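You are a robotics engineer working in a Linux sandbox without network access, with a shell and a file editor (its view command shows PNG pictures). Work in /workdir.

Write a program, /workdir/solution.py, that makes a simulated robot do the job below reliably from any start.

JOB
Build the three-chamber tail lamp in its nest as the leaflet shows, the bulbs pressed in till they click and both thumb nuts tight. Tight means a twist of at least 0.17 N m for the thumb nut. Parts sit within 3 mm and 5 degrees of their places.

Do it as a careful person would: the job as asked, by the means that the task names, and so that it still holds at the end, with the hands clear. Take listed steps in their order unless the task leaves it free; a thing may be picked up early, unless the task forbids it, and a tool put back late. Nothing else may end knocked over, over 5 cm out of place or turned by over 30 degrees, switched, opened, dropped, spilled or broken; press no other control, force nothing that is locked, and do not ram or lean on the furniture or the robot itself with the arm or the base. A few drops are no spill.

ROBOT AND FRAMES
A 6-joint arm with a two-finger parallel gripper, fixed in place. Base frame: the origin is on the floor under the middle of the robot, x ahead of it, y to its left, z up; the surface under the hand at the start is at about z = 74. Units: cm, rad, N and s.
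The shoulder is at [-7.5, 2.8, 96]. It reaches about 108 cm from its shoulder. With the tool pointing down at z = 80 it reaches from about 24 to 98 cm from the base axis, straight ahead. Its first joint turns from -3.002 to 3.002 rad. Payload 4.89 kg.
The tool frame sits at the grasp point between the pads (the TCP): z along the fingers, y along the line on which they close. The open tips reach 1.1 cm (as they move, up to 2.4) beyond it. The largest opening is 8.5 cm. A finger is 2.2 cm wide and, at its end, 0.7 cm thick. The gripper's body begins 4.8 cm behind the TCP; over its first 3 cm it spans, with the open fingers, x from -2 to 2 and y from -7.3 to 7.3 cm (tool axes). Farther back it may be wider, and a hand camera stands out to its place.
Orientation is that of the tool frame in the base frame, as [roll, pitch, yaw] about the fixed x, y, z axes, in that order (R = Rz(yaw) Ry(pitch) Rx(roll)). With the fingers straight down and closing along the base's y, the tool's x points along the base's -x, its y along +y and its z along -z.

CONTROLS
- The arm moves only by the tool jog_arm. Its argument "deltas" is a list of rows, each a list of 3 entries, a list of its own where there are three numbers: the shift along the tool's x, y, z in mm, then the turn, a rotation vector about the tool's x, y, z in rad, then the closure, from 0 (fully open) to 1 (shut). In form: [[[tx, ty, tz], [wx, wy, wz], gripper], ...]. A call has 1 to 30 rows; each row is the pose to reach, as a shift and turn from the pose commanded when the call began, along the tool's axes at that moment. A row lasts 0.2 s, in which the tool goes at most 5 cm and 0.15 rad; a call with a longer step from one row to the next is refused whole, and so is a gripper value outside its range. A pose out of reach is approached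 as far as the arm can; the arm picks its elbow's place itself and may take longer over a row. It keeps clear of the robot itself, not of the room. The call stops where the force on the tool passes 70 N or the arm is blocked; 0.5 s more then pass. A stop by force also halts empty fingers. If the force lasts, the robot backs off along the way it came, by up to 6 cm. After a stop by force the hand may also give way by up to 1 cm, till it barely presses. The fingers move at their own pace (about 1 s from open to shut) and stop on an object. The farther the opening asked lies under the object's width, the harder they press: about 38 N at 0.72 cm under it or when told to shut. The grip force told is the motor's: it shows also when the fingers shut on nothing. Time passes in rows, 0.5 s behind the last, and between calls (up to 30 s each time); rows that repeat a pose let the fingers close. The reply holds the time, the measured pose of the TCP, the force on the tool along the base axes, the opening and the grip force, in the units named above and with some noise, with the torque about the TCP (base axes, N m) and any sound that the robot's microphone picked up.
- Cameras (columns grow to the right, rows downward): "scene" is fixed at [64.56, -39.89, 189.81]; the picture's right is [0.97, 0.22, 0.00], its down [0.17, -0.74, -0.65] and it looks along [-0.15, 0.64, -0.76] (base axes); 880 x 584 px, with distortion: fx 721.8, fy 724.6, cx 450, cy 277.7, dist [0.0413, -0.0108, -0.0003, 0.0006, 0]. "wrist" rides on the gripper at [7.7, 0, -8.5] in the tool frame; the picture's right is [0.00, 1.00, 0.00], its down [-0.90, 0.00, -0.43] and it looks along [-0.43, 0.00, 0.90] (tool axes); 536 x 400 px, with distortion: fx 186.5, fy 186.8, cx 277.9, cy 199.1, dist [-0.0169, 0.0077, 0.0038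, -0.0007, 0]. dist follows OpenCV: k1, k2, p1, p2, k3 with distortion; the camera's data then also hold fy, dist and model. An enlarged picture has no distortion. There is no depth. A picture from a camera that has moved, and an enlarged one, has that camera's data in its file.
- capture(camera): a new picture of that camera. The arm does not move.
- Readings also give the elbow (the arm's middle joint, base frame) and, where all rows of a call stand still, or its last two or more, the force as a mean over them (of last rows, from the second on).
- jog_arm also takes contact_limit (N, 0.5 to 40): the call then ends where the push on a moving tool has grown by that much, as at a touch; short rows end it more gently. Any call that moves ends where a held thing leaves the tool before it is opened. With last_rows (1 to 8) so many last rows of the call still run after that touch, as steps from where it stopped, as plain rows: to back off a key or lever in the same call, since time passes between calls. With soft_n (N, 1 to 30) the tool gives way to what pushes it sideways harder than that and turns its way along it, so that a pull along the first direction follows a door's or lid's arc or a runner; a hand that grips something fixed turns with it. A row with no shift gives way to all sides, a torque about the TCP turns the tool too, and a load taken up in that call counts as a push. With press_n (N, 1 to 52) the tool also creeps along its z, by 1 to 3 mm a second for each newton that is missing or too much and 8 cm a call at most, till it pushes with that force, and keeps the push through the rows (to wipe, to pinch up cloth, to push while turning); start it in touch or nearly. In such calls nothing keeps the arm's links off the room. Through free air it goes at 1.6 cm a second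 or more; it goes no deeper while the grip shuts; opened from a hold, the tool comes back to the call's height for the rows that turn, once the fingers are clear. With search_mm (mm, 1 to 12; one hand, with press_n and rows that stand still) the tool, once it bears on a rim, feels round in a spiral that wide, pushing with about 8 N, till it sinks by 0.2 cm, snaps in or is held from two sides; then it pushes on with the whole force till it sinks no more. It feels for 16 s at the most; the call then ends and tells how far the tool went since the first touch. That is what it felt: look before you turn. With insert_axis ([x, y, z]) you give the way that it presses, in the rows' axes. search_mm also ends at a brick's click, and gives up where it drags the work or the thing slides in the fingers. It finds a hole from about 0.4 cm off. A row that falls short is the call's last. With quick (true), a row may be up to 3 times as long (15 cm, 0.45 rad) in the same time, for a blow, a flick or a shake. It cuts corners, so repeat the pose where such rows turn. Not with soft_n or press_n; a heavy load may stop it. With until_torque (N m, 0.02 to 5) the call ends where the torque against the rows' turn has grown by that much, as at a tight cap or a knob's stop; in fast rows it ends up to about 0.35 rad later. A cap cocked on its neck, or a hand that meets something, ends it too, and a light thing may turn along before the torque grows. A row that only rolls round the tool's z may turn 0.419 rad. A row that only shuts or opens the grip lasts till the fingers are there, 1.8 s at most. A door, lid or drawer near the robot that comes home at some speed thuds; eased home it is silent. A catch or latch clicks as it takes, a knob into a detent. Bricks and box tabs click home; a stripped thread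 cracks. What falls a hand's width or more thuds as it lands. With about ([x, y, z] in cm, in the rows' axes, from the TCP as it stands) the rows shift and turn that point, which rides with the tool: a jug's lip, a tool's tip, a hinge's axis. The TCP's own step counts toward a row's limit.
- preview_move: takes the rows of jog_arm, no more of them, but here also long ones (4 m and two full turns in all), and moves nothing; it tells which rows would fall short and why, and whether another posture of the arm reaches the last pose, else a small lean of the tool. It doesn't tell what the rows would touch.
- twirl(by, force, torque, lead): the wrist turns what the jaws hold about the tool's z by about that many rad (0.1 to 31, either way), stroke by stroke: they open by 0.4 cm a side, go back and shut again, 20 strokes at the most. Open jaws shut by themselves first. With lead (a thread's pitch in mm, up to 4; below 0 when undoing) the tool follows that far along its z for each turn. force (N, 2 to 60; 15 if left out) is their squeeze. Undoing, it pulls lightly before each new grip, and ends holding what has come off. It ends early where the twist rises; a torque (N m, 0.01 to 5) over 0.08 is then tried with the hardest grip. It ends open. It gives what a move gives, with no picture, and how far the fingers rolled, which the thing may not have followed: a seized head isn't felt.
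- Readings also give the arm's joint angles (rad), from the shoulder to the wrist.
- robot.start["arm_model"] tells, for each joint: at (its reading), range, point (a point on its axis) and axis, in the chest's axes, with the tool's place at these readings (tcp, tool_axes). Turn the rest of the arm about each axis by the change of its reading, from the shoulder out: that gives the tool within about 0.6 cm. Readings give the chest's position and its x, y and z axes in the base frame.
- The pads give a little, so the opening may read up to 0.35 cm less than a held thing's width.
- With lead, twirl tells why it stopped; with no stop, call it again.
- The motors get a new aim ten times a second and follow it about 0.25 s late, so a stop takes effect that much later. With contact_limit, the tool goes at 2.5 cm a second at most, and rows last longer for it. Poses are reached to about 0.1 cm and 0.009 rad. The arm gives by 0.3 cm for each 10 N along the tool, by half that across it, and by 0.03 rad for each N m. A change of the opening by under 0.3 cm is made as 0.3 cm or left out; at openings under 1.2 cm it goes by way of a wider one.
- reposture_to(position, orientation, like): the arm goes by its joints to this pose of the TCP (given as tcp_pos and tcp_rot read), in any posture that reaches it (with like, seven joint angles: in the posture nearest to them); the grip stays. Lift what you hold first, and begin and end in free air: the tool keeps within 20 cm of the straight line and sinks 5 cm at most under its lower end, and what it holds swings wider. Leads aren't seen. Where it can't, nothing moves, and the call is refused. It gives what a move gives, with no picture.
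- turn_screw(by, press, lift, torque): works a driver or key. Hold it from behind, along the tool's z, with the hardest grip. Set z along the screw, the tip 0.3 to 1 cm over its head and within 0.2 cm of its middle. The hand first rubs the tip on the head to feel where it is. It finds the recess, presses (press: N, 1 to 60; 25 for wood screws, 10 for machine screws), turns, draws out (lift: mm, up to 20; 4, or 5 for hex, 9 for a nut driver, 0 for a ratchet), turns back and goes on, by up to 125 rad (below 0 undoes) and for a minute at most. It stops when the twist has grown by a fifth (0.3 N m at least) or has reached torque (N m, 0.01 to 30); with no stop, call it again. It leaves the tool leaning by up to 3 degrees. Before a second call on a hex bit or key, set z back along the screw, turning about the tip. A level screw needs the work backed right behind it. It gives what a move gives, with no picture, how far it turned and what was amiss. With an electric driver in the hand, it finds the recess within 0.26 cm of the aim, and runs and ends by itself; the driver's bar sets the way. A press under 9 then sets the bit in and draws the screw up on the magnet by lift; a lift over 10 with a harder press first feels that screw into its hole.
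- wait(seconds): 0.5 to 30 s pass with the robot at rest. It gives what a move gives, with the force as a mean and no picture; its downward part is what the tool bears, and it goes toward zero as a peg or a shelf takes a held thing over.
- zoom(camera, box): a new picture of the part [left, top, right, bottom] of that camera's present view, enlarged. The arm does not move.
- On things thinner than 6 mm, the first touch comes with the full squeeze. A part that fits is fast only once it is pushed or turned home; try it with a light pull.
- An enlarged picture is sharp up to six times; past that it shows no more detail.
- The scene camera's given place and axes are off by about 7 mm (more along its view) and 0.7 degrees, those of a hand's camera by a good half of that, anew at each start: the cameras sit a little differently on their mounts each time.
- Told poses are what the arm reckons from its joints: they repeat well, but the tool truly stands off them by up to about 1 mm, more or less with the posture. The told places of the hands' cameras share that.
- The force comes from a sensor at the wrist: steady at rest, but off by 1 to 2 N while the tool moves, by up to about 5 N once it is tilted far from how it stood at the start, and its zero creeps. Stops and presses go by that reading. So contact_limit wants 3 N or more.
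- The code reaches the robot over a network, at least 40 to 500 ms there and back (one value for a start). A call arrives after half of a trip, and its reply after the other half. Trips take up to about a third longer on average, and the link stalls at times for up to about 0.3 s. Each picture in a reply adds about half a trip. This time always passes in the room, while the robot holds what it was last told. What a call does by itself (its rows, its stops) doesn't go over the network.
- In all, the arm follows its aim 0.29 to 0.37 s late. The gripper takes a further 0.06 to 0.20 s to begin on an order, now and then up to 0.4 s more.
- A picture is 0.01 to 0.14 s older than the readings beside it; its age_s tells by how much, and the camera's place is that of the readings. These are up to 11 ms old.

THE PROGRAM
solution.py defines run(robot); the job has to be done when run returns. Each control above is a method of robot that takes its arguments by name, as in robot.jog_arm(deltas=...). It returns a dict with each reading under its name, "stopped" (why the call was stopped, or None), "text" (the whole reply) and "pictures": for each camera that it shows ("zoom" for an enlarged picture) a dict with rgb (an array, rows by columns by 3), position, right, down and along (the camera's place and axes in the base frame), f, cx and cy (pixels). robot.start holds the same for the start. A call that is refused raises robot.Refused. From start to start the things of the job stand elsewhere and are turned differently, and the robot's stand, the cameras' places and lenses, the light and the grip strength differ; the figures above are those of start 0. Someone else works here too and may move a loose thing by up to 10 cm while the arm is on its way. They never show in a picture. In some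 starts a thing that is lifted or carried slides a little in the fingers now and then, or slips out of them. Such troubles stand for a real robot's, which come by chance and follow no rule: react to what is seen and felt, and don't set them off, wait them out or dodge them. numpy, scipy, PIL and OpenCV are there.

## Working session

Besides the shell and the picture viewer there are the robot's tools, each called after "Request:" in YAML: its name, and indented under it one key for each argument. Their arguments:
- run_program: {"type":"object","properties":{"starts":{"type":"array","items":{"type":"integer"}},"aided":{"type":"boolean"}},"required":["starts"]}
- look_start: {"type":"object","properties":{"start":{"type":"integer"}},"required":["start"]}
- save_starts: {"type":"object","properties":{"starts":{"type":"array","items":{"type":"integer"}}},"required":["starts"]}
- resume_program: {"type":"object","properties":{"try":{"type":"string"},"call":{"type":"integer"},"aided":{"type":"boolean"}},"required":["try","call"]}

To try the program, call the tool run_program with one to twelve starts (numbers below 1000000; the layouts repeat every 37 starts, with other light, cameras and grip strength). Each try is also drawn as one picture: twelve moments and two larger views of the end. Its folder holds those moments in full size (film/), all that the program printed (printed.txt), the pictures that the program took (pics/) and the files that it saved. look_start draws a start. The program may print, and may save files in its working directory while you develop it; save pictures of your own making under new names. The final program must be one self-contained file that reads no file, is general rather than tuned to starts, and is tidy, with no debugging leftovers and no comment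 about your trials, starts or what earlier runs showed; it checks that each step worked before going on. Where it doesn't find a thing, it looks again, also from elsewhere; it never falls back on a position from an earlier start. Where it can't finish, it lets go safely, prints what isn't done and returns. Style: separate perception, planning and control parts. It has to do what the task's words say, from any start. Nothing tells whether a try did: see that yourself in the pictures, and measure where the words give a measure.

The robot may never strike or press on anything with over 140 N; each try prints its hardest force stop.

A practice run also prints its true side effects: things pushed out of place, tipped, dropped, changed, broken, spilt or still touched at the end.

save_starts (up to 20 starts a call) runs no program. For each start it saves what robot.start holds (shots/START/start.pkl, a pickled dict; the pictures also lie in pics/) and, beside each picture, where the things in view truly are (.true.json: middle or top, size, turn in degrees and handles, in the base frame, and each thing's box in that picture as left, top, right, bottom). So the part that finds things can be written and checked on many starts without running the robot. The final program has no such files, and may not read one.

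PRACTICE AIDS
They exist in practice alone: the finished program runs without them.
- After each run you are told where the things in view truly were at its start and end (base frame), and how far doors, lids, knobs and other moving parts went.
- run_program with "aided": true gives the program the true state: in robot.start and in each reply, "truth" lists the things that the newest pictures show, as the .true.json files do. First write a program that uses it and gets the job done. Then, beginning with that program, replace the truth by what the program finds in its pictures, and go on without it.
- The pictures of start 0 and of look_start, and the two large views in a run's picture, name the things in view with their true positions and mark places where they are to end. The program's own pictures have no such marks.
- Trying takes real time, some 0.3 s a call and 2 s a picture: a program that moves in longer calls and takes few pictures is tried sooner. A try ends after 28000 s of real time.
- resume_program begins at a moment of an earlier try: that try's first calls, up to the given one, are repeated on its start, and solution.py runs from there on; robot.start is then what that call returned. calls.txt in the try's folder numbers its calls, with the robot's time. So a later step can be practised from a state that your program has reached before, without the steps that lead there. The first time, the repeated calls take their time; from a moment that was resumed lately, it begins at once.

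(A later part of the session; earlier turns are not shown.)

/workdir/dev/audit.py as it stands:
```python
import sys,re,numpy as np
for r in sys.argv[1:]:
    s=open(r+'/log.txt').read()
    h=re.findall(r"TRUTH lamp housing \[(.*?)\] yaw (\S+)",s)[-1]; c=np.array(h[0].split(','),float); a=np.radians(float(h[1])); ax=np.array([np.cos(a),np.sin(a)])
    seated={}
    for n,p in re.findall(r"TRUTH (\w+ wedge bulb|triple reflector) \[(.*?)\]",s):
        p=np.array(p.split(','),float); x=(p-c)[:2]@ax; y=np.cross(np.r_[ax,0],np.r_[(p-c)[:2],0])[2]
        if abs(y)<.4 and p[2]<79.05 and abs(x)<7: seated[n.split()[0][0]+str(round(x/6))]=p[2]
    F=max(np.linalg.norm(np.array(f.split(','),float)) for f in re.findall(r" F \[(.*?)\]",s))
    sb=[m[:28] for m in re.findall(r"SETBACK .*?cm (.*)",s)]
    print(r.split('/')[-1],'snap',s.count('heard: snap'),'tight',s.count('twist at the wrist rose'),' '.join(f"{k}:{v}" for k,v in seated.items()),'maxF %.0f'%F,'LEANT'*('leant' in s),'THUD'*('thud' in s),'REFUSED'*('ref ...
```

```bash
cd /workdir && python3 dev/audit.py runs/033_* 2>&1 | cut -c1-260; grep -h -c regrip runs/033_*/log.txt; grep -h regrip runs/033_*/log.txt
```

```text
033_start17 snap 3 tight 3 t0:77.7 o-1:78.9 c0:78.8 c1:78.7 maxF 33     
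033_start19 snap 3 tight 3 t0:77.7 o-1:78.7 c0:78.7 c1:78.7 maxF 43     
033_start37 snap 3 tight 3 t0:77.7 o-1:78.8 c0:78.7 c1:78.8 maxF 32     ['the move was stopped: stoppe', 'the move was stopped: stoppe']
033_start7 snap 3 tight 3 t0:77.7 o-1:78.8 c0:78.8 c1:78.8 maxF 33     
033_start74 snap 3 tight 3 t0:77.7 o-1:78.7 c0:78.7 c1:78.8 maxF 24     ['it does not go into its seat']
033_start75 snap 3 tight 3 t0:77.7 o-1:78.7 c0:78.8 c1:78.8 maxF 33     
033_start77 snap 3 tight 3 t0:77.7 o-1:78.9 c0:78.7 c1:78.7 maxF 33     ['it is no longer where it was']
033_start79 snap 3 tight 3 t0:77.7 o-1:78.7 c0:78.8 c1:78.7 maxF 32     ['it is no longer where it was']
033_start80 snap 3 tight 3 t0:77.7 o-1:78.8 c0:78.8 c1:78.8 maxF 23     
033_start82 snap 3 tight 3 t0:77.7 o-1:78.8 c0:78.8 c1:78.8 maxF 34     
1
1
1
1
1
1
1
1
1
1
regrip 0.65 [0.076 0.07  1.889] 5.62
regrip 0.75 [-0.015 -0.033  1.878] 5.6
regrip 0.35 [-0.032 -0.065  1.882] 5.61
regrip 0.66 [0.131 0.062 1.88 ] 5.6
regrip 0.65 [0.081 0.012 1.835] 5.59
regrip 0.64 [ 0.09  -0.042  1.845] 5.6
regrip 0.63 [-0.03   0.044  1.828] 5.6
regrip 0.77 [0.13  0.031 1.84 ] 5.62
regrip 0.64 [0.007 0.059 1.882] 5.6
regrip 0.7 [-0.102 -0.044  1.918] 5.59
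```

```bash
cd /workdir && grep -n -B30 -A30 "SETBACK" runs/033_start74/log.txt | cut -c1-230
```

```text
538-pre-grasp [60.637 34.584 75.411] z[0.002 0.    1.   ] h48.37 0.89 moved [ 0.011 -0.001 -0.021]
539-  > ov047_pre_bezel.jpg
540-  #349 t610.6 jog_a2  [60.62, 34.61, 81.66] F [0.3, 0.2, -0.1] T [-0.03, 0.08, 0.03] w 7.03 0.1
541-  #350 t615.1 jog_a19 {'contact_limit': 5} [60.58, 34.6, 77.25] F [0.2, 0.1, -0.2] T [0.0, 0.04, -0.02] w 7.03 0.1
542-  #351 t617.7 jog_a3  [60.58, 34.61, 77.28] F [0.1, 0.2, -0.1] T [0.02, -0.02, 0.02] w 5.59 23.4 mean force: [0.27, 0.15, 0.27]
543-   TRUTH lamp bezel [60.6, 34.6, 80.3] yaw 48.0 tilt 0
544-  #352 t619.6 jog_a6  [60.64, 34.63, 81.78] F [0.7, 0.0, -1.4] T [-0.02, 0.11, 0.01] w 5.59 23.3
545-   held steady 0.91 [-0.044  0.003 -0.007] [-0.001 -0.003 -0.003]
546-   held loose 0.9 [-0.016 -0.002 -0.053] [-0.006 -0.001 -0.002]
547-in hand bezel 0.91 
548-  > ov048_held_bezel.jpg
549-   TRUTH lamp bezel [45.1, 52.4, 82.8] yaw -45.0 tilt 0
550-  #354 t625.0 jog_a21  [45.06, 52.37, 84.26] F [0.3, 0.2, -0.4] T [-0.05, 0.06, -0.01] w 5.59 23.3
551-   held steady 0.95 [ 0.025 -0.012 -0.004] [ 0.     0.001 -0.001]
552-   held loose 0.95 [ 0.029 -0.013 -0.018] [-0.     0.001 -0.001]
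553-in hand bezel 0.95 
554-  > ov049_held_bezel.jpg
555-   TRUTH lamp bezel [45.3, 52.3, 82.3] yaw -45.0 tilt 0
556-  #356 t626.4 jog_a2  [45.3, 52.33, 83.8] F [0.3, 0.0, -0.7] T [-0.03, 0.05, 0.0] w 5.59 23.5
557-  #357 t627.5 jog_a2  [45.17, 52.3, 83.76] F [0.3, 0.5, -0.7] T [-0.07, 0.09, 0.0] w 5.59 23.6
558-  #358 t628.6 jog_a2  [45.29, 52.34, 83.74] F [-0.1, 0.5, -0.4] T [-0.1, -0.02, 0.01] w 5.59 23.6
559-  #359 t629.8 jog_a2  [45.27, 52.34, 83.82] F [0.2, -0.1, -0.8] T [0.0, 0.07, -0.01] w 5.59 23.9
560-   TRUTH lamp bezel [45.2, 52.4, 79.4] yaw -45.0 tilt 1
561-  #360 t635.7 jog_a26 {'contact_limit': 4} [45.18, 52.4, 81.42] F [0.4, 0.2, -0.6] T [0.01, 0.05, 0.05] w 5.59 23.8
562-lowered to 1.62 force [ 0.4  0.2 -0.6] [0.01, 0.05, 0.05]
563-   TRUTH lamp bezel [45.2, 52.4, 78.3] yaw -45.0 tilt 0
564-  #361 t638.4 jog_a13 {'contact_limit': 4} [45.19, 52.42, 80.33] F [0.5, 0.2, 1.0] T [-0.02, 0.09, 0.0] w 5.59 24.0 stopped in row 10: the force on the tool changed by as much as was asked; the commanded pose now lies on the r
565-lowered to 0.53 force [0.5 0.2 1. ] [-0.02, 0.09, 0.0]
566-  #362 t655.7 jog_a8 {'press_n': 4, 'search_mm': 3} [45.34, 52.19, 80.29] F [1.5, 1.7, 1.5] T [-0.07, 0.02, 0.96] w 5.64 24.2 mean force: [-0.08, 0.13, 2.49] the tool went since the first touch: [0.15, -0.22, -0.05]
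567-searched 0.49 [ 0.203 -0.025]
568:SETBACK bezel at +0 cm it does not go into its seat
569-   TRUTH lamp bezel [45.3, 52.2, 85.1] yaw -47.0 tilt 8
570-  #363 t661.2 jog_a24 {'contact_limit': 15} [45.35, 52.11, 87.01] F [0.0, 0.3, -1.1] T [-0.07, 0.03, 0.02] w 5.64 24.6
571-  #364 t662.6 jog_a3  [45.21, 52.39, 84.25] F [0.4, -0.2, 0.1] T [-0.08, 0.05, 0.01] w 5.64 25.0
572-   held steady 0.59 [ 0.054 -0.084  0.003] [-0.    -0.003  0.014]
573-   held loose 0.86 [0.116 0.042 0.376] [-0.012  0.135 -0.017]
574-in hand bezel 0.86 SLID
575-  > ov050_held_bezel.jpg
576-  #366 t664.5 jog_a3  [45.13, 52.47, 84.17] F [-0.1, 0.7, -0.2] T [-0.1, 0.0, -0.01] w 5.64 25.0
577-   TRUTH lamp bezel [45.3, 52.3, 79.9] yaw -45.0 tilt 3
578-  #367 t670.4 jog_a26 {'contact_limit': 4} [45.11, 52.42, 81.8] F [0.2, 0.4, -0.4] T [-0.07, 0.07, 0.01] w 5.64 24.5
579-lowered to 1.632 force [ 0.2  0.4 -0.4] [-0.07, 0.07, 0.01]
580-  #368 t673.7 jog_a13 {'contact_limit': 4} [45.09, 52.5, 80.24] F [0.2, 0.2, 0.0] T [-0.07, 0.1, 0.01] w 5.64 23.8 stopped in row 13: the force on the tool changed by as much as was asked; the commanded pose now lies on the ro
581-lowered to 0.073 force [0.2 0.2 0. ] [-0.07, 0.1, 0.01]
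582-  #369 t675.2 jog_a3  [45.09, 52.5, 80.23] F [0.4, 0.3, 0.3] T [-0.09, 0.09, 0.01] w 6.31 0.1 mean force: [0.08, 0.39, 0.13]
583-  #370 t677.1 jog_a6  [45.15, 52.55, 84.74] F [0.2, 0.3, 0.0] T [-0.08, 0.05, -0.02] w 6.31 0.1
584-  #371 t680.9 jog_a15  [34.82, 58.29, 96.09] F [1.0, 0.2, -0.1] T [-0.05, 0.09, 0.06] w 8.52 0.0
585-  #373 t683.3 jog_a7  [49.56, 56.57, 95.96] F [-0.1, 0.2, -0.4] T [-0.05, 0.03, 0.0] w 8.52 0.1
586-  #375 t685.6 jog_a7  [51.63, 41.89, 96.52] F [0.9, 0.9, -0.4] T [-0.15, 0.1, 0.02] w 8.52 0.1
587-sits bezel [-0.054 -0.016 -0.056] z[0.    0.002 1.   ] h-0.46 0.72 0.15
588-  > ov051_sits.jpg
589-  #377 t687.0 wait0 {'seconds': 0.5} [51.63, 41.9, 96.5] F [0.7, 1.1, -0.3] T [-0.17, 0.07, 0.01] w 8.52 0.1 mean force: [0.7, 0.99, -0.15]
590-CHECKPOINT step 9 call 377
591-  #378 t690.0 jog_a11  [75.67, 51.0, 84.42] F [0.0, 0.6, -0.3] T [-0.13, 0.05, 0.01] w 8.52 0.0
592-    check nut 0.96 0.06
593-    sighting nut [82.156 52.339 74.037] z[-0.  0.  1.] h7.17 1.0 0.94
594-   refresh: new [('nut', array([82.2, 52.3, 74. ]), 0.94)] 4 clutter
595-located nut [75.714 44.428 74.05 ] z[0. 0. 1.] h-44.83 0.82
596-  > ov052_locate_nut.jpg
597-pick nut [75.714 44.429 76.845] z[ 0. -0. -1.] h-150.00 open 3.7399999999999998 final True cost 0.0005443576348914916
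598-  #381 t693.9 jog_a10  [75.71, 44.49, 81.34] F [0.5, 1.1, -0.4] T [-0.16, 0.1, -0.01] w 3.77 0.0
```

```bash
cd /workdir && cat src/a_base.py src/b_see.py
```

```text
"""Builds the three-chamber tail lamp in its nest.

Order of the leaflet: reflector, three bulbs, gasket, three lenses, bezel, two thumb nuts.
Parts of this file: geometry, part models, perception, planning, control, the job.
Lengths are in cm, angles in rad, poses are 4 x 4 matrices in the robot's base frame.
"""
import contextlib
import functools
import itertools
from dataclasses import dataclass, field

import cv2
import numpy as np
from scipy import ndimage
from scipy.optimize import least_squares
from scipy.spatial import ConvexHull
from scipy.spatial.transform import Rotation

# ======================================================================================
# Geometry
# ======================================================================================

UP = np.array([0.0, 0.0, 1.0])


def turn(vector):
    return Rotation.from_rotvec(vector).as_matrix()


def turn_vector(matrix):
    return Rotation.from_matrix(matrix).as_rotvec()


def rot_x(angle):
    return turn([angle, 0, 0])


def rot_y(angle):
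    return turn([0, angle, 0])


def rot_z(angle):
    return turn([0, 0, angle])


def make_pose(position=(0, 0, 0), rotation=None):
    pose = np.eye(4)
    pose[:3, 3] = position
    if rotation is not None:
        pose[:3, :3] = rotation
    return pose


def spun(rotation):
    return make_pose(rotation=rotation)


def shifted(pose, offset):
    """The pose moved along the base axes."""
    return make_pose(pose[:3, 3] + offset, pose[:3, :3])


def inverse(pose):
    return make_pose(-pose[:3, :3].T @ pose[:3, 3], pose[:3, :3].T)


def carry(pose, points):
    return np.asarray(points, float) @ pose[:3, :3].T + pose[:3, 3]


def unit(vector):
    return vector / (np.linalg.norm(vector, axis=-1, keepdims=True) + 1e-12)


def heading(vector):
    return float(np.arctan2(vector[1], vector[0]))


def level(angle):
    return np.array([np.cos(angle), np.sin(angle), 0.0])


def wrap(angle, period=2 * np.pi):
    return (angle + period / 2) % period - period / 2


def angle_between(a, b):
    return float(np.arccos(np.clip(unit(a) @ unit(b), -1, 1)))


def flat_distance(a, b):
    return float(np.linalg.norm((np.asarray(a) - b)[:2]))


def swing(a, b):
    """The shortest rotation that takes direction a to direction b."""
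    axis = np.cross(a, b)
    if np.linalg.norm(axis) < 1e-9:
        axis = np.cross(a, [0.6, 0.8, 0.01])
    return turn(unit(axis) * angle_between(a, b))


class Solid:
    """A convex body, kept as its corners and its bounding planes."""

    def __init__(self, corners, planes=None):
        self.corners = np.asarray(corners, float)
        if planes is None:
            planes = np.unique(np.round(ConvexHull(self.corners).equations, 5), axis=0)
        self.planes = planes
        self.middle = (self.corners.max(0) + self.corners.min(0)) / 2
        self.radius = float(np.linalg.norm(self.corners - self.middle, axis=1).max())

    def at(self, pose):
        normals = self.planes[:, :3] @ pose[:3, :3].T
        return Solid(carry(pose, self.corners), np.c_[normals, self.planes[:, 3] - normals @ pose[:3, 3]])

    def distance(self, points):
        """A lower bound of the distance to the body; below zero inside."""
        return (points @ self.planes[:, :3].T + self.planes[:, 3]).max(-1)

    def hides(self, eye, points, margin=0.0):
        """Which points lie behind the body (grown by margin) as seen from the eye."""
        rays = points - eye
        room = margin - self.planes[:, 3] - self.planes[:, :3] @ eye
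        slope = rays @ self.planes[:, :3].T
        slope[np.abs(slope) < 1e-9] = 1e-9
        enter = np.where(slope < 0, room / slope, 0.0).max(1)
        leave = np.where(slope > 0, room / slope, np.inf).min(1)
        return (enter < leave) & (enter < 1 - 0.03 / np.linalg.norm(rays, axis=1))


def box_corners(x, y, z):
    return np.array(list(itertools.product(x, y, z)), float)


def box(x, y, z):
    return Solid(box_corners(x, y, z))


def ring(radius, z, x=0.0, count=32):
    angle = np.arange(count) * 2 * np.pi / count
    return np.c_[x + radius * np.cos(angle), radius * np.sin(angle), np.full(count, z)]


def lathe(profile, x=0.0, count=32):
    """A round body from (height, radius) pairs."""
    return Solid(np.vstack([ring(radius, z, x, count) for z, radius in profile]))


def slab(length, width, z, corner):
    """A plate with rounded corners."""
    centres = box_corners((corner - length / 2, length / 2 - corner), (corner - width / 2, width / 2 - corner), z)
    return Solid((centres[:, None] + ring(corner, 0, count=12)).reshape(-1, 3))


def circle_edge(radius, z, x=0.0, side=0, count=36):
    """Samples of a level circle: points, tangents, and the half that shows (1 far, -1 near, 0 both)."""
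    points = ring(radius, z, x, count)
    return np.c_[points, np.cross(UP, ring(1, 0, count=count)), np.full(count, side)]


def line_edge(start, end, count):
    start, end = np.array(start, float), np.array(end, float)
    share = (np.arange(count)[:, None] + 0.75) / (count + 0.5)
    return np.c_[start + (end - start) * share, np.tile(unit(end - start), (count, 1)), np.zeros(count)]


def frame_edge(x, y, z, counts):
    corners = [(x[0], y[0], z), (x[1], y[0], z), (x[1], y[1], z), (x[0], y[1], z)]
    return np.vstack([line_edge(corners[i], corners[(i + 1) % 4], counts[i % 2]) for i in range(4)])


# ======================================================================================
# Part models
# ======================================================================================

TABLE_Z = 74.0
CHAMBERS = {"orange": -6.0, "red": 0.0, "white": 6.0}
STUDS = (-11.8, 11.8)
PLATES = ("reflector", "gasket", "bezel")
ROUND = ("lens", "nut")
# Heights over the nest's plate.
NEST_THICKNESS = 1.0
POCKET_FLOOR = 1.9
HOUSING_TOP = 2.2
SOCKET_TOP = 2.78
GASKET_TOP = 2.6
COLLAR_TOP = 2.9
BEZEL_TOP = 3.7
STUD_TOP = 4.9
# A bulb's origin is the middle of its glass; x runs along its blade's width, z to its dome.
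BULB_SHOULDER = 1.4
BLADE_LENGTH = 0.8
BULB_CROWN = 1.3
LENS_HEIGHT = 3.6
FLANGE_WIDTH = 5.14
NUT_HEIGHT = 1.7
REST_HEIGHT = 1.4
THREAD_PITCH_MM = 1.0


@dataclass
class Shape:
    """What the camera can match (outlines of solids, drawn edges) and what the hand must avoid."""
    solids: list
    edges: np.ndarray = field(default_factory=lambda: np.zeros((0, 7)))
    bulk: list = None

    def __post_init__(self):
        self.bulk = self.bulk or self.solids
        self.corners = np.vstack([solid.corners for solid in self.bulk])
        self.radius = float(np.linalg.norm(self.corners, axis=1).max())


def holed_plate(thickness, big, small):
    holes = [(x, big, 40) for x in CHAMBERS.values()] + [(x, small, 14) for x in STUDS]
    edges = [circle_edge(r, thickness, x, -1, n) for x, r, n in holes]
    edges += [circle_edge(r, 0, x, 1, n) for x, r, n in holes[:3]]
    return Shape([slab(26, 5.6, (0, thickness), 0.6)], np.vstack(edges))


def nest_shape(bare):
    """The nest with the housing; the sockets and the pocket show only while it is bare."""
    solids = [box((-15.95, 15.95), (-5.13, 5.13), (-NEST_THICKNESS + 0.05, 0)),
              box((-13, 13), (-2.8, 2.8), (0, HOUSING_TOP - 0.03))]
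    solids += [lathe([(COLLAR_TOP, 0.295), (STUD_TOP - 0.08, 0.295), (STUD_TOP, 0.24)], x, 16) for x in STUDS]
    blocks = [box((x - 1.3, x + 1.3), (side * 2.85, side * 3.65), (0, 1.4))
              for x in (-10.2, 0, 10.2) for side in (-1, 1)]
    blocks += [box((side * 13.05, side * 14.05), (-1.5, 1.5), (0, 1.4)) for side in (-1, 1)]
    collars = [lathe([(HOUSING_TOP, 0.6), (COLLAR_TOP, 0.6)], x, 12) for x in STUDS]
    sockets = [lathe([(POCKET_FLOOR, 1.0), (SOCKET_TOP - 0.1, 1.0), (SOCKET_TOP, 0.9)], x) for x in CHAMBERS.values()]
    edges = [frame_edge((x - 2.2, x + 2.2), (-5.0, -4.0), 0.02, (4, 3)) for x in (-6, 0)]
    return Shape(solids + (sockets if bare else []), np.vstack(edges), solids + blocks + collars + sockets)


def leaflet_shape():
    """The stand of the leaflet; its origin is the middle of its front foot."""
    return Shape([Solid([(x, y, z) for x in (-21.2, 21.2) for y, z in ((0, 0), (14.7, 26.7), (20, 0))])])


SHAPES = {
    "nest": nest_shape(False),
    "bare nest": nest_shape(True),
    "leaflet": leaflet_shape(),
    "reflector": Shape([slab(16.4, 4.4, (0, 0.2), 0.4)]
                       + [lathe([(0.2, 1.85), (1.48, 1.85), (1.6, 1.75)], x) for x in CHAMBERS.values()]),
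    "gasket": holed_plate(0.4, 1.97, 0.68),
    "bezel": holed_plate(0.8, 2.33, 0.36),
    "lens": Shape([lathe([(0, 2.57), (0.3, 2.57)], count=48),
                   lathe([(0.3, 2.25), (2.95, 2.22), (3.39, 1.9), (LENS_HEIGHT, 0.8)], count=48)],
                  np.vstack([circle_edge(2.225, 2.95, side=-1, count=60), circle_edge(1.905, 3.39, side=-1, count=60)])),
    "nut": Shape([lathe([(0, 0.78), (0.5, 0.78)]), lathe([(0.5, 1.135), (NUT_HEIGHT, 1.135)])],
                 np.vstack([circle_edge(0.32, z, count=12) for z in (-0.01, NUT_HEIGHT + 0.01)])),
    "bulb": Shape([box((-0.69, 0.69), (-0.187, 0.187), (-BULB_SHOULDER - BLADE_LENGTH + 0.02, -BULB_SHOULDER)),
                   lathe([(-BULB_SHOULDER, 0.905), (-0.95, 0.905)], count=24),
                   lathe([(-0.95, 0.77), (-0.6, 1.0), (0.6, 1.0), (0.96, 0.9), (1.23, 0.63), (BULB_CROWN, 0.15)],
                         count=24)]),
    "rack": Shape([box((-7.5, 7.5), (-2, 2), (0, 1.17))]
                  + [lathe([(1.17, 1.0), (1.9, 1.0), (2.0, 0.9)], x, 24) for x in (-5, 0, 5)]),
}


@dataclass(eq=False)
class Thing:
    kind: str
    pose: np.ndarray
    colour: str = ""
    support: float = 0.0
    fitted: bool = False

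    @property
    def shape(self):
        return SHAPES[self.kind]

    @property
    def position(self):
        return self.pose[:3, 3]

    @property
    def name(self):
        return f"{self.colour} {self.kind}".strip()

    def bulk(self):
        return [solid.at(self.pose) for solid in self.shape.bulk]


FULL_OPENING = 8.5
PAD_HALF_WIDTH = 1.1
CAMERA_IN_TOOL = make_pose((7.7, 0, -8.5), np.c_[[0, 1, 0], [-0.9035, 0, -0.4286], [-0.4286, 0, 0.9035]])


def tip_reach(opening):
    """How far the fingertips stand beyond the TCP; they swing on links of 5.7 cm."""
    return float(np.sqrt(5.715 ** 2 - (3.76 - (FULL_OPENING - opening) / 2) ** 2) - 3.28)


def bearing_reach(opening):
    """The same for fingertips that bear on something."""
    return tip_reach(opening) - 0.09


def hand_solids(opening):
    """The fingers (pad, back and links of each), the palm, the body, the camera and the rear box."""
    tip, half = tip_reach(opening), opening / 2
    solids = []
    for side in (-1, 1):
        pad = box_corners((-PAD_HALF_WIDTH, PAD_HALF_WIDTH), (half, half + 0.72), (tip - 3.75, tip))
        back = np.vstack([box_corners((-0.8, 0.8), (half + 0.5, half + 0.75), (tip - 0.1,)),
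                          box_corners((-0.8, 0.8), (half + 0.5, half + 1.4), (tip - 0.9, tip - 3.75))])
        links = np.vstack([box_corners((-1.5, 1.5), (half + 0.3, half + 2.6), (tip - 3.6,)),
                           box_corners((-2, 2), (half + 0.3, half + 3.0), (tip - 5.0,)),
                           box_corners((-2, 2), (1.0, 6.2 + 0.13 * opening), (-7.0 + 0.2 * opening, -8.5))])
        solids += [Solid(corners * (1, side, 1)) for corners in (pad, back, links)]
    solids += [box((-2, 2), (-4, 4), (-9, -4.8)), lathe([(-8, 3.0), (-9.3, 3.9), (-19, 3.9)], count=12),
               box((-1.3, 1.3), (-1.3, 1.3), (-2.7, -0.1)).at(CAMERA_IN_TOOL),
               box((-5.5, -3.0), (-1.7, 1.7), (-12.2, -7.7))]
    return solids


# ======================================================================================
# Perception: views and edge fitting
# ======================================================================================

class View:
    """An undistorted picture with the camera's pose; mount corrects the told pose."""

    def __init__(self, picture, mount=None):
        self.rgb = np.ascontiguousarray(picture["rgb"][..., :3])
        self.focal = np.array([picture["f"], picture.get("fy") or picture["f"]], float)
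        self.centre = np.array([picture["cx"], picture["cy"]], float) - 0.5
        if picture.get("dist") is not None:
            matrix = np.eye(3)
            matrix[(0, 1), (0, 1)], matrix[:2, 2] = self.focal, self.centre
            self.rgb = cv2.undistort(self.rgb, matrix, np.array(picture["dist"], float))
        self.size = np.array(self.rgb.shape[1::-1])
        axes = np.c_[picture["right"], picture["down"], picture["along"]]
        self.told = make_pose(picture["position"], Rotation.from_matrix(axes).as_matrix())
        self.pose = self.told if mount is None else self.told @ mount
        self.smooth = cv2.GaussianBlur(self.rgb.astype(np.float32), (0, 0), 0.8)
        self.blockers = []
        self.tool = None

    @property
    def eye(self):
        return self.pose[:3, 3]

    def local(self, points):
        return (points - self.eye) @ self.pose[:3, :3]

    def project(self, points):
        local = self.local(points)
        return local[..., :2] / np.maximum(local[..., 2:], 0.1) * self.focal + self.centre

    def shows(self, points, border=2.0):
        pixels = self.project(points)
        inside = ((pixels >= border) & (pixels <= self.size - 1 - border)).all(-1)
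        return inside & (self.local(points)[..., 2] > 1)

    def on_level(self, pixels, z):
        """Where the rays through these pixels meet the level plane at height z."""
        slopes = (np.asarray(pixels, float) - self.centre) / self.focal
        rays = np.concatenate([slopes, np.ones(slopes.shape[:-1] + (1,))], -1) @ self.pose[:3, :3].T
        return self.eye + rays * ((z - self.eye[2]) / np.minimum(rays[..., 2:], -1e-3))

    def sample(self, image, points):
        pixels = self.project(points).astype(np.float32)
        return cv2.remap(image, pixels[..., 0], pixels[..., 1], cv2.INTER_LINEAR)

    def cover(self, solids):
        """The mask of the pixels that these solids cover."""
        mask = np.zeros(self.rgb.shape[:2], np.uint8)
        for solid in solids:
            corners = solid.corners[self.local(solid.corners)[:, 2] > 0.3]
            if len(corners) > 2:
                pixels = np.clip(self.project(corners), -2e4, 2e4).round().astype(np.int32)
                cv2.fillConvexPoly(mask, cv2.convexHull(pixels), 1)
        return mask > 0


def outline(view, solid, spacing):
    """Points and tangents along the outline of a convex solid, about spacing cm apart."""
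    if view.local(solid.corners)[:, 2].min() < 0.3:
        return np.zeros((0, 6))
    order = cv2.convexHull(view.project(solid.corners).astype(np.float32), returnPoints=False)[:, 0]
    corners = solid.corners[order]
    sides = np.roll(corners, -1, 0) - corners
    lengths = np.linalg.norm(np.cross(sides, unit(corners - view.eye)), axis=1) + 1e-9
    ends = np.cumsum(lengths)
    marks = np.arange(0.5, max(12, int(ends[-1] / spacing))) / max(12, int(ends[-1] / spacing)) * ends[-1]
    index = np.searchsorted(ends, marks)
    share = 1 - (ends[index] - marks) / lengths[index]
    return np.c_[corners[index] + sides[index] * share[:, None], unit(sides[index])]


def visible_edges(view, shape, pose):
    """The model's edges that the view should show: points and tangents in the base frame."""
    solids = [solid.at(pose) for solid in shape.solids]
    bulk = solids if shape.bulk is shape.solids else [solid.at(pose) for solid in shape.bulk]
    samples = [outline(view, solid, np.clip(solid.radius / 14, 0.07, 0.6)) for solid in solids]
    samples = np.vstack(samples)
    for solid in bulk:
        samples = samples[~solid.hides(view.eye, samples[:, :3], -0.02)]
    points, tangents = carry(pose, shape.edges[:, :3]), shape.edges[:, 3:6] @ pose[:3, :3].T
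    facing = ((view.eye - points) * np.cross(tangents, pose[:3, 2])).sum(1)
    keep = facing * shape.edges[:, 6] <= 0
    for solid in bulk:
        keep &= ~solid.hides(view.eye, points, -0.02) | (shape.edges[:, 6] > 0)
    samples = np.vstack([samples, np.c_[points, tangents][keep]])
    samples = samples[view.shows(samples[:, :3], 4)]
    for solid in view.blockers:
        samples = samples[~solid.hides(view.eye, samples[:, :3], 0.06)]
    return samples[:, :3], samples[:, 3:]


class EdgeScan:
    """The picture's contrast across each of the model's edges, within reach cm of them."""

    def __init__(self, view, shape, pose, reach):
        self.view = view
        points, tangents = visible_edges(view, shape, pose)
        self.count = len(points)
        if not self.count:
            return
        self.model_points = carry(inverse(pose), points)
        self.pixels = view.project(points)
        along = unit(view.project(points + 0.01 * tangents) - self.pixels)
        self.normals = np.c_[along[:, 1], -along[:, 0]]
        self.scale = view.focal[0] / np.median(view.local(points)[:, 2])
        self.noise = np.hypot(0.5, 0.008 * self.scale)
        span = int(max(reach * self.scale, 3 * self.noise) + 2)
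        steps = np.arange(-span, span + 1)
        grid = (self.pixels[:, None] + self.normals[:, None] * steps[:, None]).astype(np.float32)
        profile = sum(cv2.remap(view.smooth, *np.moveaxis(grid + np.float32(k * along[:, None]), 2, 0),
                                cv2.INTER_LINEAR, borderMode=cv2.BORDER_REPLICATE) for k in (-1.5, 0, 1.5)) / 3
        contrast = np.linalg.norm(profile[:, 2:] - profile[:, :-2], axis=2) / (profile[:, 1:-1].mean(2) + 40)
        before, here, after = contrast[:, :-2], contrast[:, 1:-1], contrast[:, 2:]
        self.offsets = steps[2:-2] + np.clip(0.5 * (before - after) / (before - 2 * here + after - 1e-9), -0.5, 0.5)
        strength = np.maximum(here - 0.03, 0)
        self.strength = np.where((here >= before) & (here > after), strength / (strength + 0.1), 0)

    def displacement(self, pose):
        return ((self.view.project(carry(pose, self.model_points)) - self.pixels) * self.normals).sum(1)

    def agreement(self, displacement, width):
        gap = self.offsets - displacement[:, None]
        return self.strength * np.exp(-0.5 * (gap / width) ** 2)

    def support(self, pose):
        """For each edge sample, from 0 to 1, how well the picture bears it out."""
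        return np.minimum(self.agreement(self.displacement(pose), 1.5 * self.noise).max(1) / 0.4, 1)

    def equations(self, pose, width):
        """Weighted rows for a step of the part (6 columns) and of the camera's mount (6 more)."""
        displacement = self.displacement(pose)
        agreement = self.agreement(displacement, max(width * self.scale, 1.2 * self.noise))
        best = agreement.argmax(1)[:, None]
        weight = np.take_along_axis(agreement, best, 1)[:, 0]
        gap = np.take_along_axis(self.offsets, best, 1)[:, 0] - displacement
        points = carry(pose, self.model_points)
        local = self.view.local(points)
        slope = np.c_[self.normals, -(self.normals * local[:, :2]).sum(1) / local[:, 2]]
        slope *= self.view.focal[0] / local[:, 2:]
        in_base = slope @ self.view.pose[:3, :3].T
        rows = np.c_[in_base, np.cross(points - pose[:3, 3], in_base), -slope, -np.cross(local, slope)]
        weight = np.sqrt(weight * min(1, 60 / self.count)) / np.hypot(self.noise, 0.3 * width * self.scale)
        return rows * weight[:, None], gap * weight


def edge_support(shape, views, pose):
    scans = [scan for scan in (EdgeScan(view, shape, pose, 0.0) for view in views) if scan.count]
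    marks = np.concatenate([scan.support(pose) for scan in scans] + [np.zeros(0)])
    return float(marks.sum() / max(len(marks), 25))


def best_shift(shape, views, pose, axes, reach):
    """The shift along two axes, within reach, under which the most edges match."""
    step = max(reach / 10, 0.04)
    shifts = np.array(list(itertools.product(np.arange(-reach, reach + 1e-6, step), repeat=2)))
    total = -0.02 * (shifts ** 2).sum(1) / reach ** 2
    scans = [scan for scan in (EdgeScan(view, shape, pose, 1.5 * reach) for view in views) if scan.count]
    for scan in scans:
        rates = np.array([scan.displacement(shifted(pose, 0.1 * axis)) * 10 for axis in axes])
        blurred = ndimage.gaussian_filter1d(scan.strength, max(0.6 * step * scan.scale, 1), axis=1)
        blurred = np.minimum(blurred / (np.percentile(blurred.max(1), 60) + 1e-6), 1)
        index = np.clip(np.round(shifts @ rates) + blurred.shape[1] // 2, 0, blurred.shape[1] - 1).astype(int)
        total += blurred[np.arange(scan.count), index].sum(1) / sum(each.count for each in scans)
    return shifted(pose, shifts[total.argmax()] @ np.array(axes))


def fit_pose(shape, views, guess, spread, axes=None, reach=0.3, start=None, mount_spread=None):
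    """Moves a model till its edges lie on the picture's.

    spread says how far the pose may be from the guess (three shifts and three turns, along axes).
    With mount_spread the views' common mount is fitted too. Returns the pose and its support.
    """
    axes = np.eye(3) if axes is None else axes
    prior = np.zeros((12, 12))
    prior[:3, :3] = prior[3:6, 3:6] = axes.T
    prior[6:, 6:] = np.eye(6)
    prior /= np.r_[spread, np.full(6, 1e-6) if mount_spread is None else mount_spread][:, None]
    pose = guess if start is None else start
    widths = [width for width in reach * 0.5 ** np.arange(1, 7) if width > 0.015] + [0.0]
    for width in widths:
        scans = [scan for scan in (EdgeScan(view, shape, pose, 3 * width) for view in views) if scan.count]
        for _ in range(3 if scans else 0):
            mount = inverse(views[0].told) @ views[0].pose
            drift = np.r_[pose[:3, 3] - guess[:3, 3], turn_vector(pose[:3, :3] @ guess[:3, :3].T),
                          np.zeros(6) if mount_spread is None else np.r_[mount[:3, 3], turn_vector(mount[:3, :3])]]
            rows, gaps = zip(*[scan.equations(pose, width) for scan in scans], (prior, -prior @ drift))
            step = np.linalg.lstsq(np.vstack(rows), np.concatenate(gaps), rcond=None)[0]
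            pose = make_pose(pose[:3, 3] + step[:3], turn(step[3:6]) @ pose[:3, :3])
            if mount_spread is not None:
                for view in views:
                    view.pose = view.told @ mount @ make_pose(step[6:9], turn(step[9:]))
    return pose, edge_support(shape, views, pose)


def sight_nest(view, rough, depths):
    """The bare nest's pose and support as one view gives them; it may lie at these depths beyond the rough pose."""
    shape = SHAPES["bare nest"]
    ray = unit(rough[:3, 3] - view.eye)
    starts = [best_shift(shape, [view], shifted(rough, depth * ray), view.pose[:3, :2].T, 1.5) for depth in depths]
    fits = [fit_pose(shape, [view], start, (1, 1, 0.6, 0.015, 0.015, 0.05), reach=0.5) for start in starts]
    return max(fits, key=lambda fit: fit[1])


def calibrate_mount(views, rough):
    """The hand camera's true seat, the nest's pose and its support, from views of the bare nest taken all round."""
    anchors = box_corners((-8, 8), (-4, 4), (2,))

    def unpack(x):
        return make_pose(x[:3], turn(x[3:6])), make_pose(rough[:3, 3] + x[6:9], rot_z(x[9]) @ rough[:3, :3])

    def misfit(x, sightings):
        mount, nest = unpack(x)
        gaps = [(carry(told @ mount, seen) - carry(nest, anchors)).ravel() for told, seen in sightings]
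        return np.concatenate(gaps + [0.1 * x[:3], 10 * x[3:6], 0.01 * x[6:8], 0.2 * x[8:]])

    nest = rough
    for depths in ((-1.6, -0.8, 0, 0.8, 1.6), (-0.6, 0, 0.6)):
        fits = [sight_nest(view, nest, depths) for view in views]
        dbg("   calib", [round(fit[1], 2) for fit in fits])  #DEV
        least = 0.8 * max(support for _, support in fits)
        sightings = [(view.told, view.local(carry(pose, anchors)))
                     for view, (pose, support) in zip(views, fits) if support >= least]
        mount, nest = unpack(least_squares(misfit, np.zeros(10), loss="soft_l1", f_scale=0.1, args=(sightings,)).x)
        for view in views:
            view.pose = view.told @ mount
    nest, support = fit_pose(SHAPES["bare nest"], views, nest, (1, 1, 1, 1e-4, 1e-4, 0.05), reach=0.25,
                             mount_spread=(0.6, 0.6, 0.6, 0.008, 0.008, 0.008))
    return inverse(views[0].told) @ views[0].pose, nest, support
```

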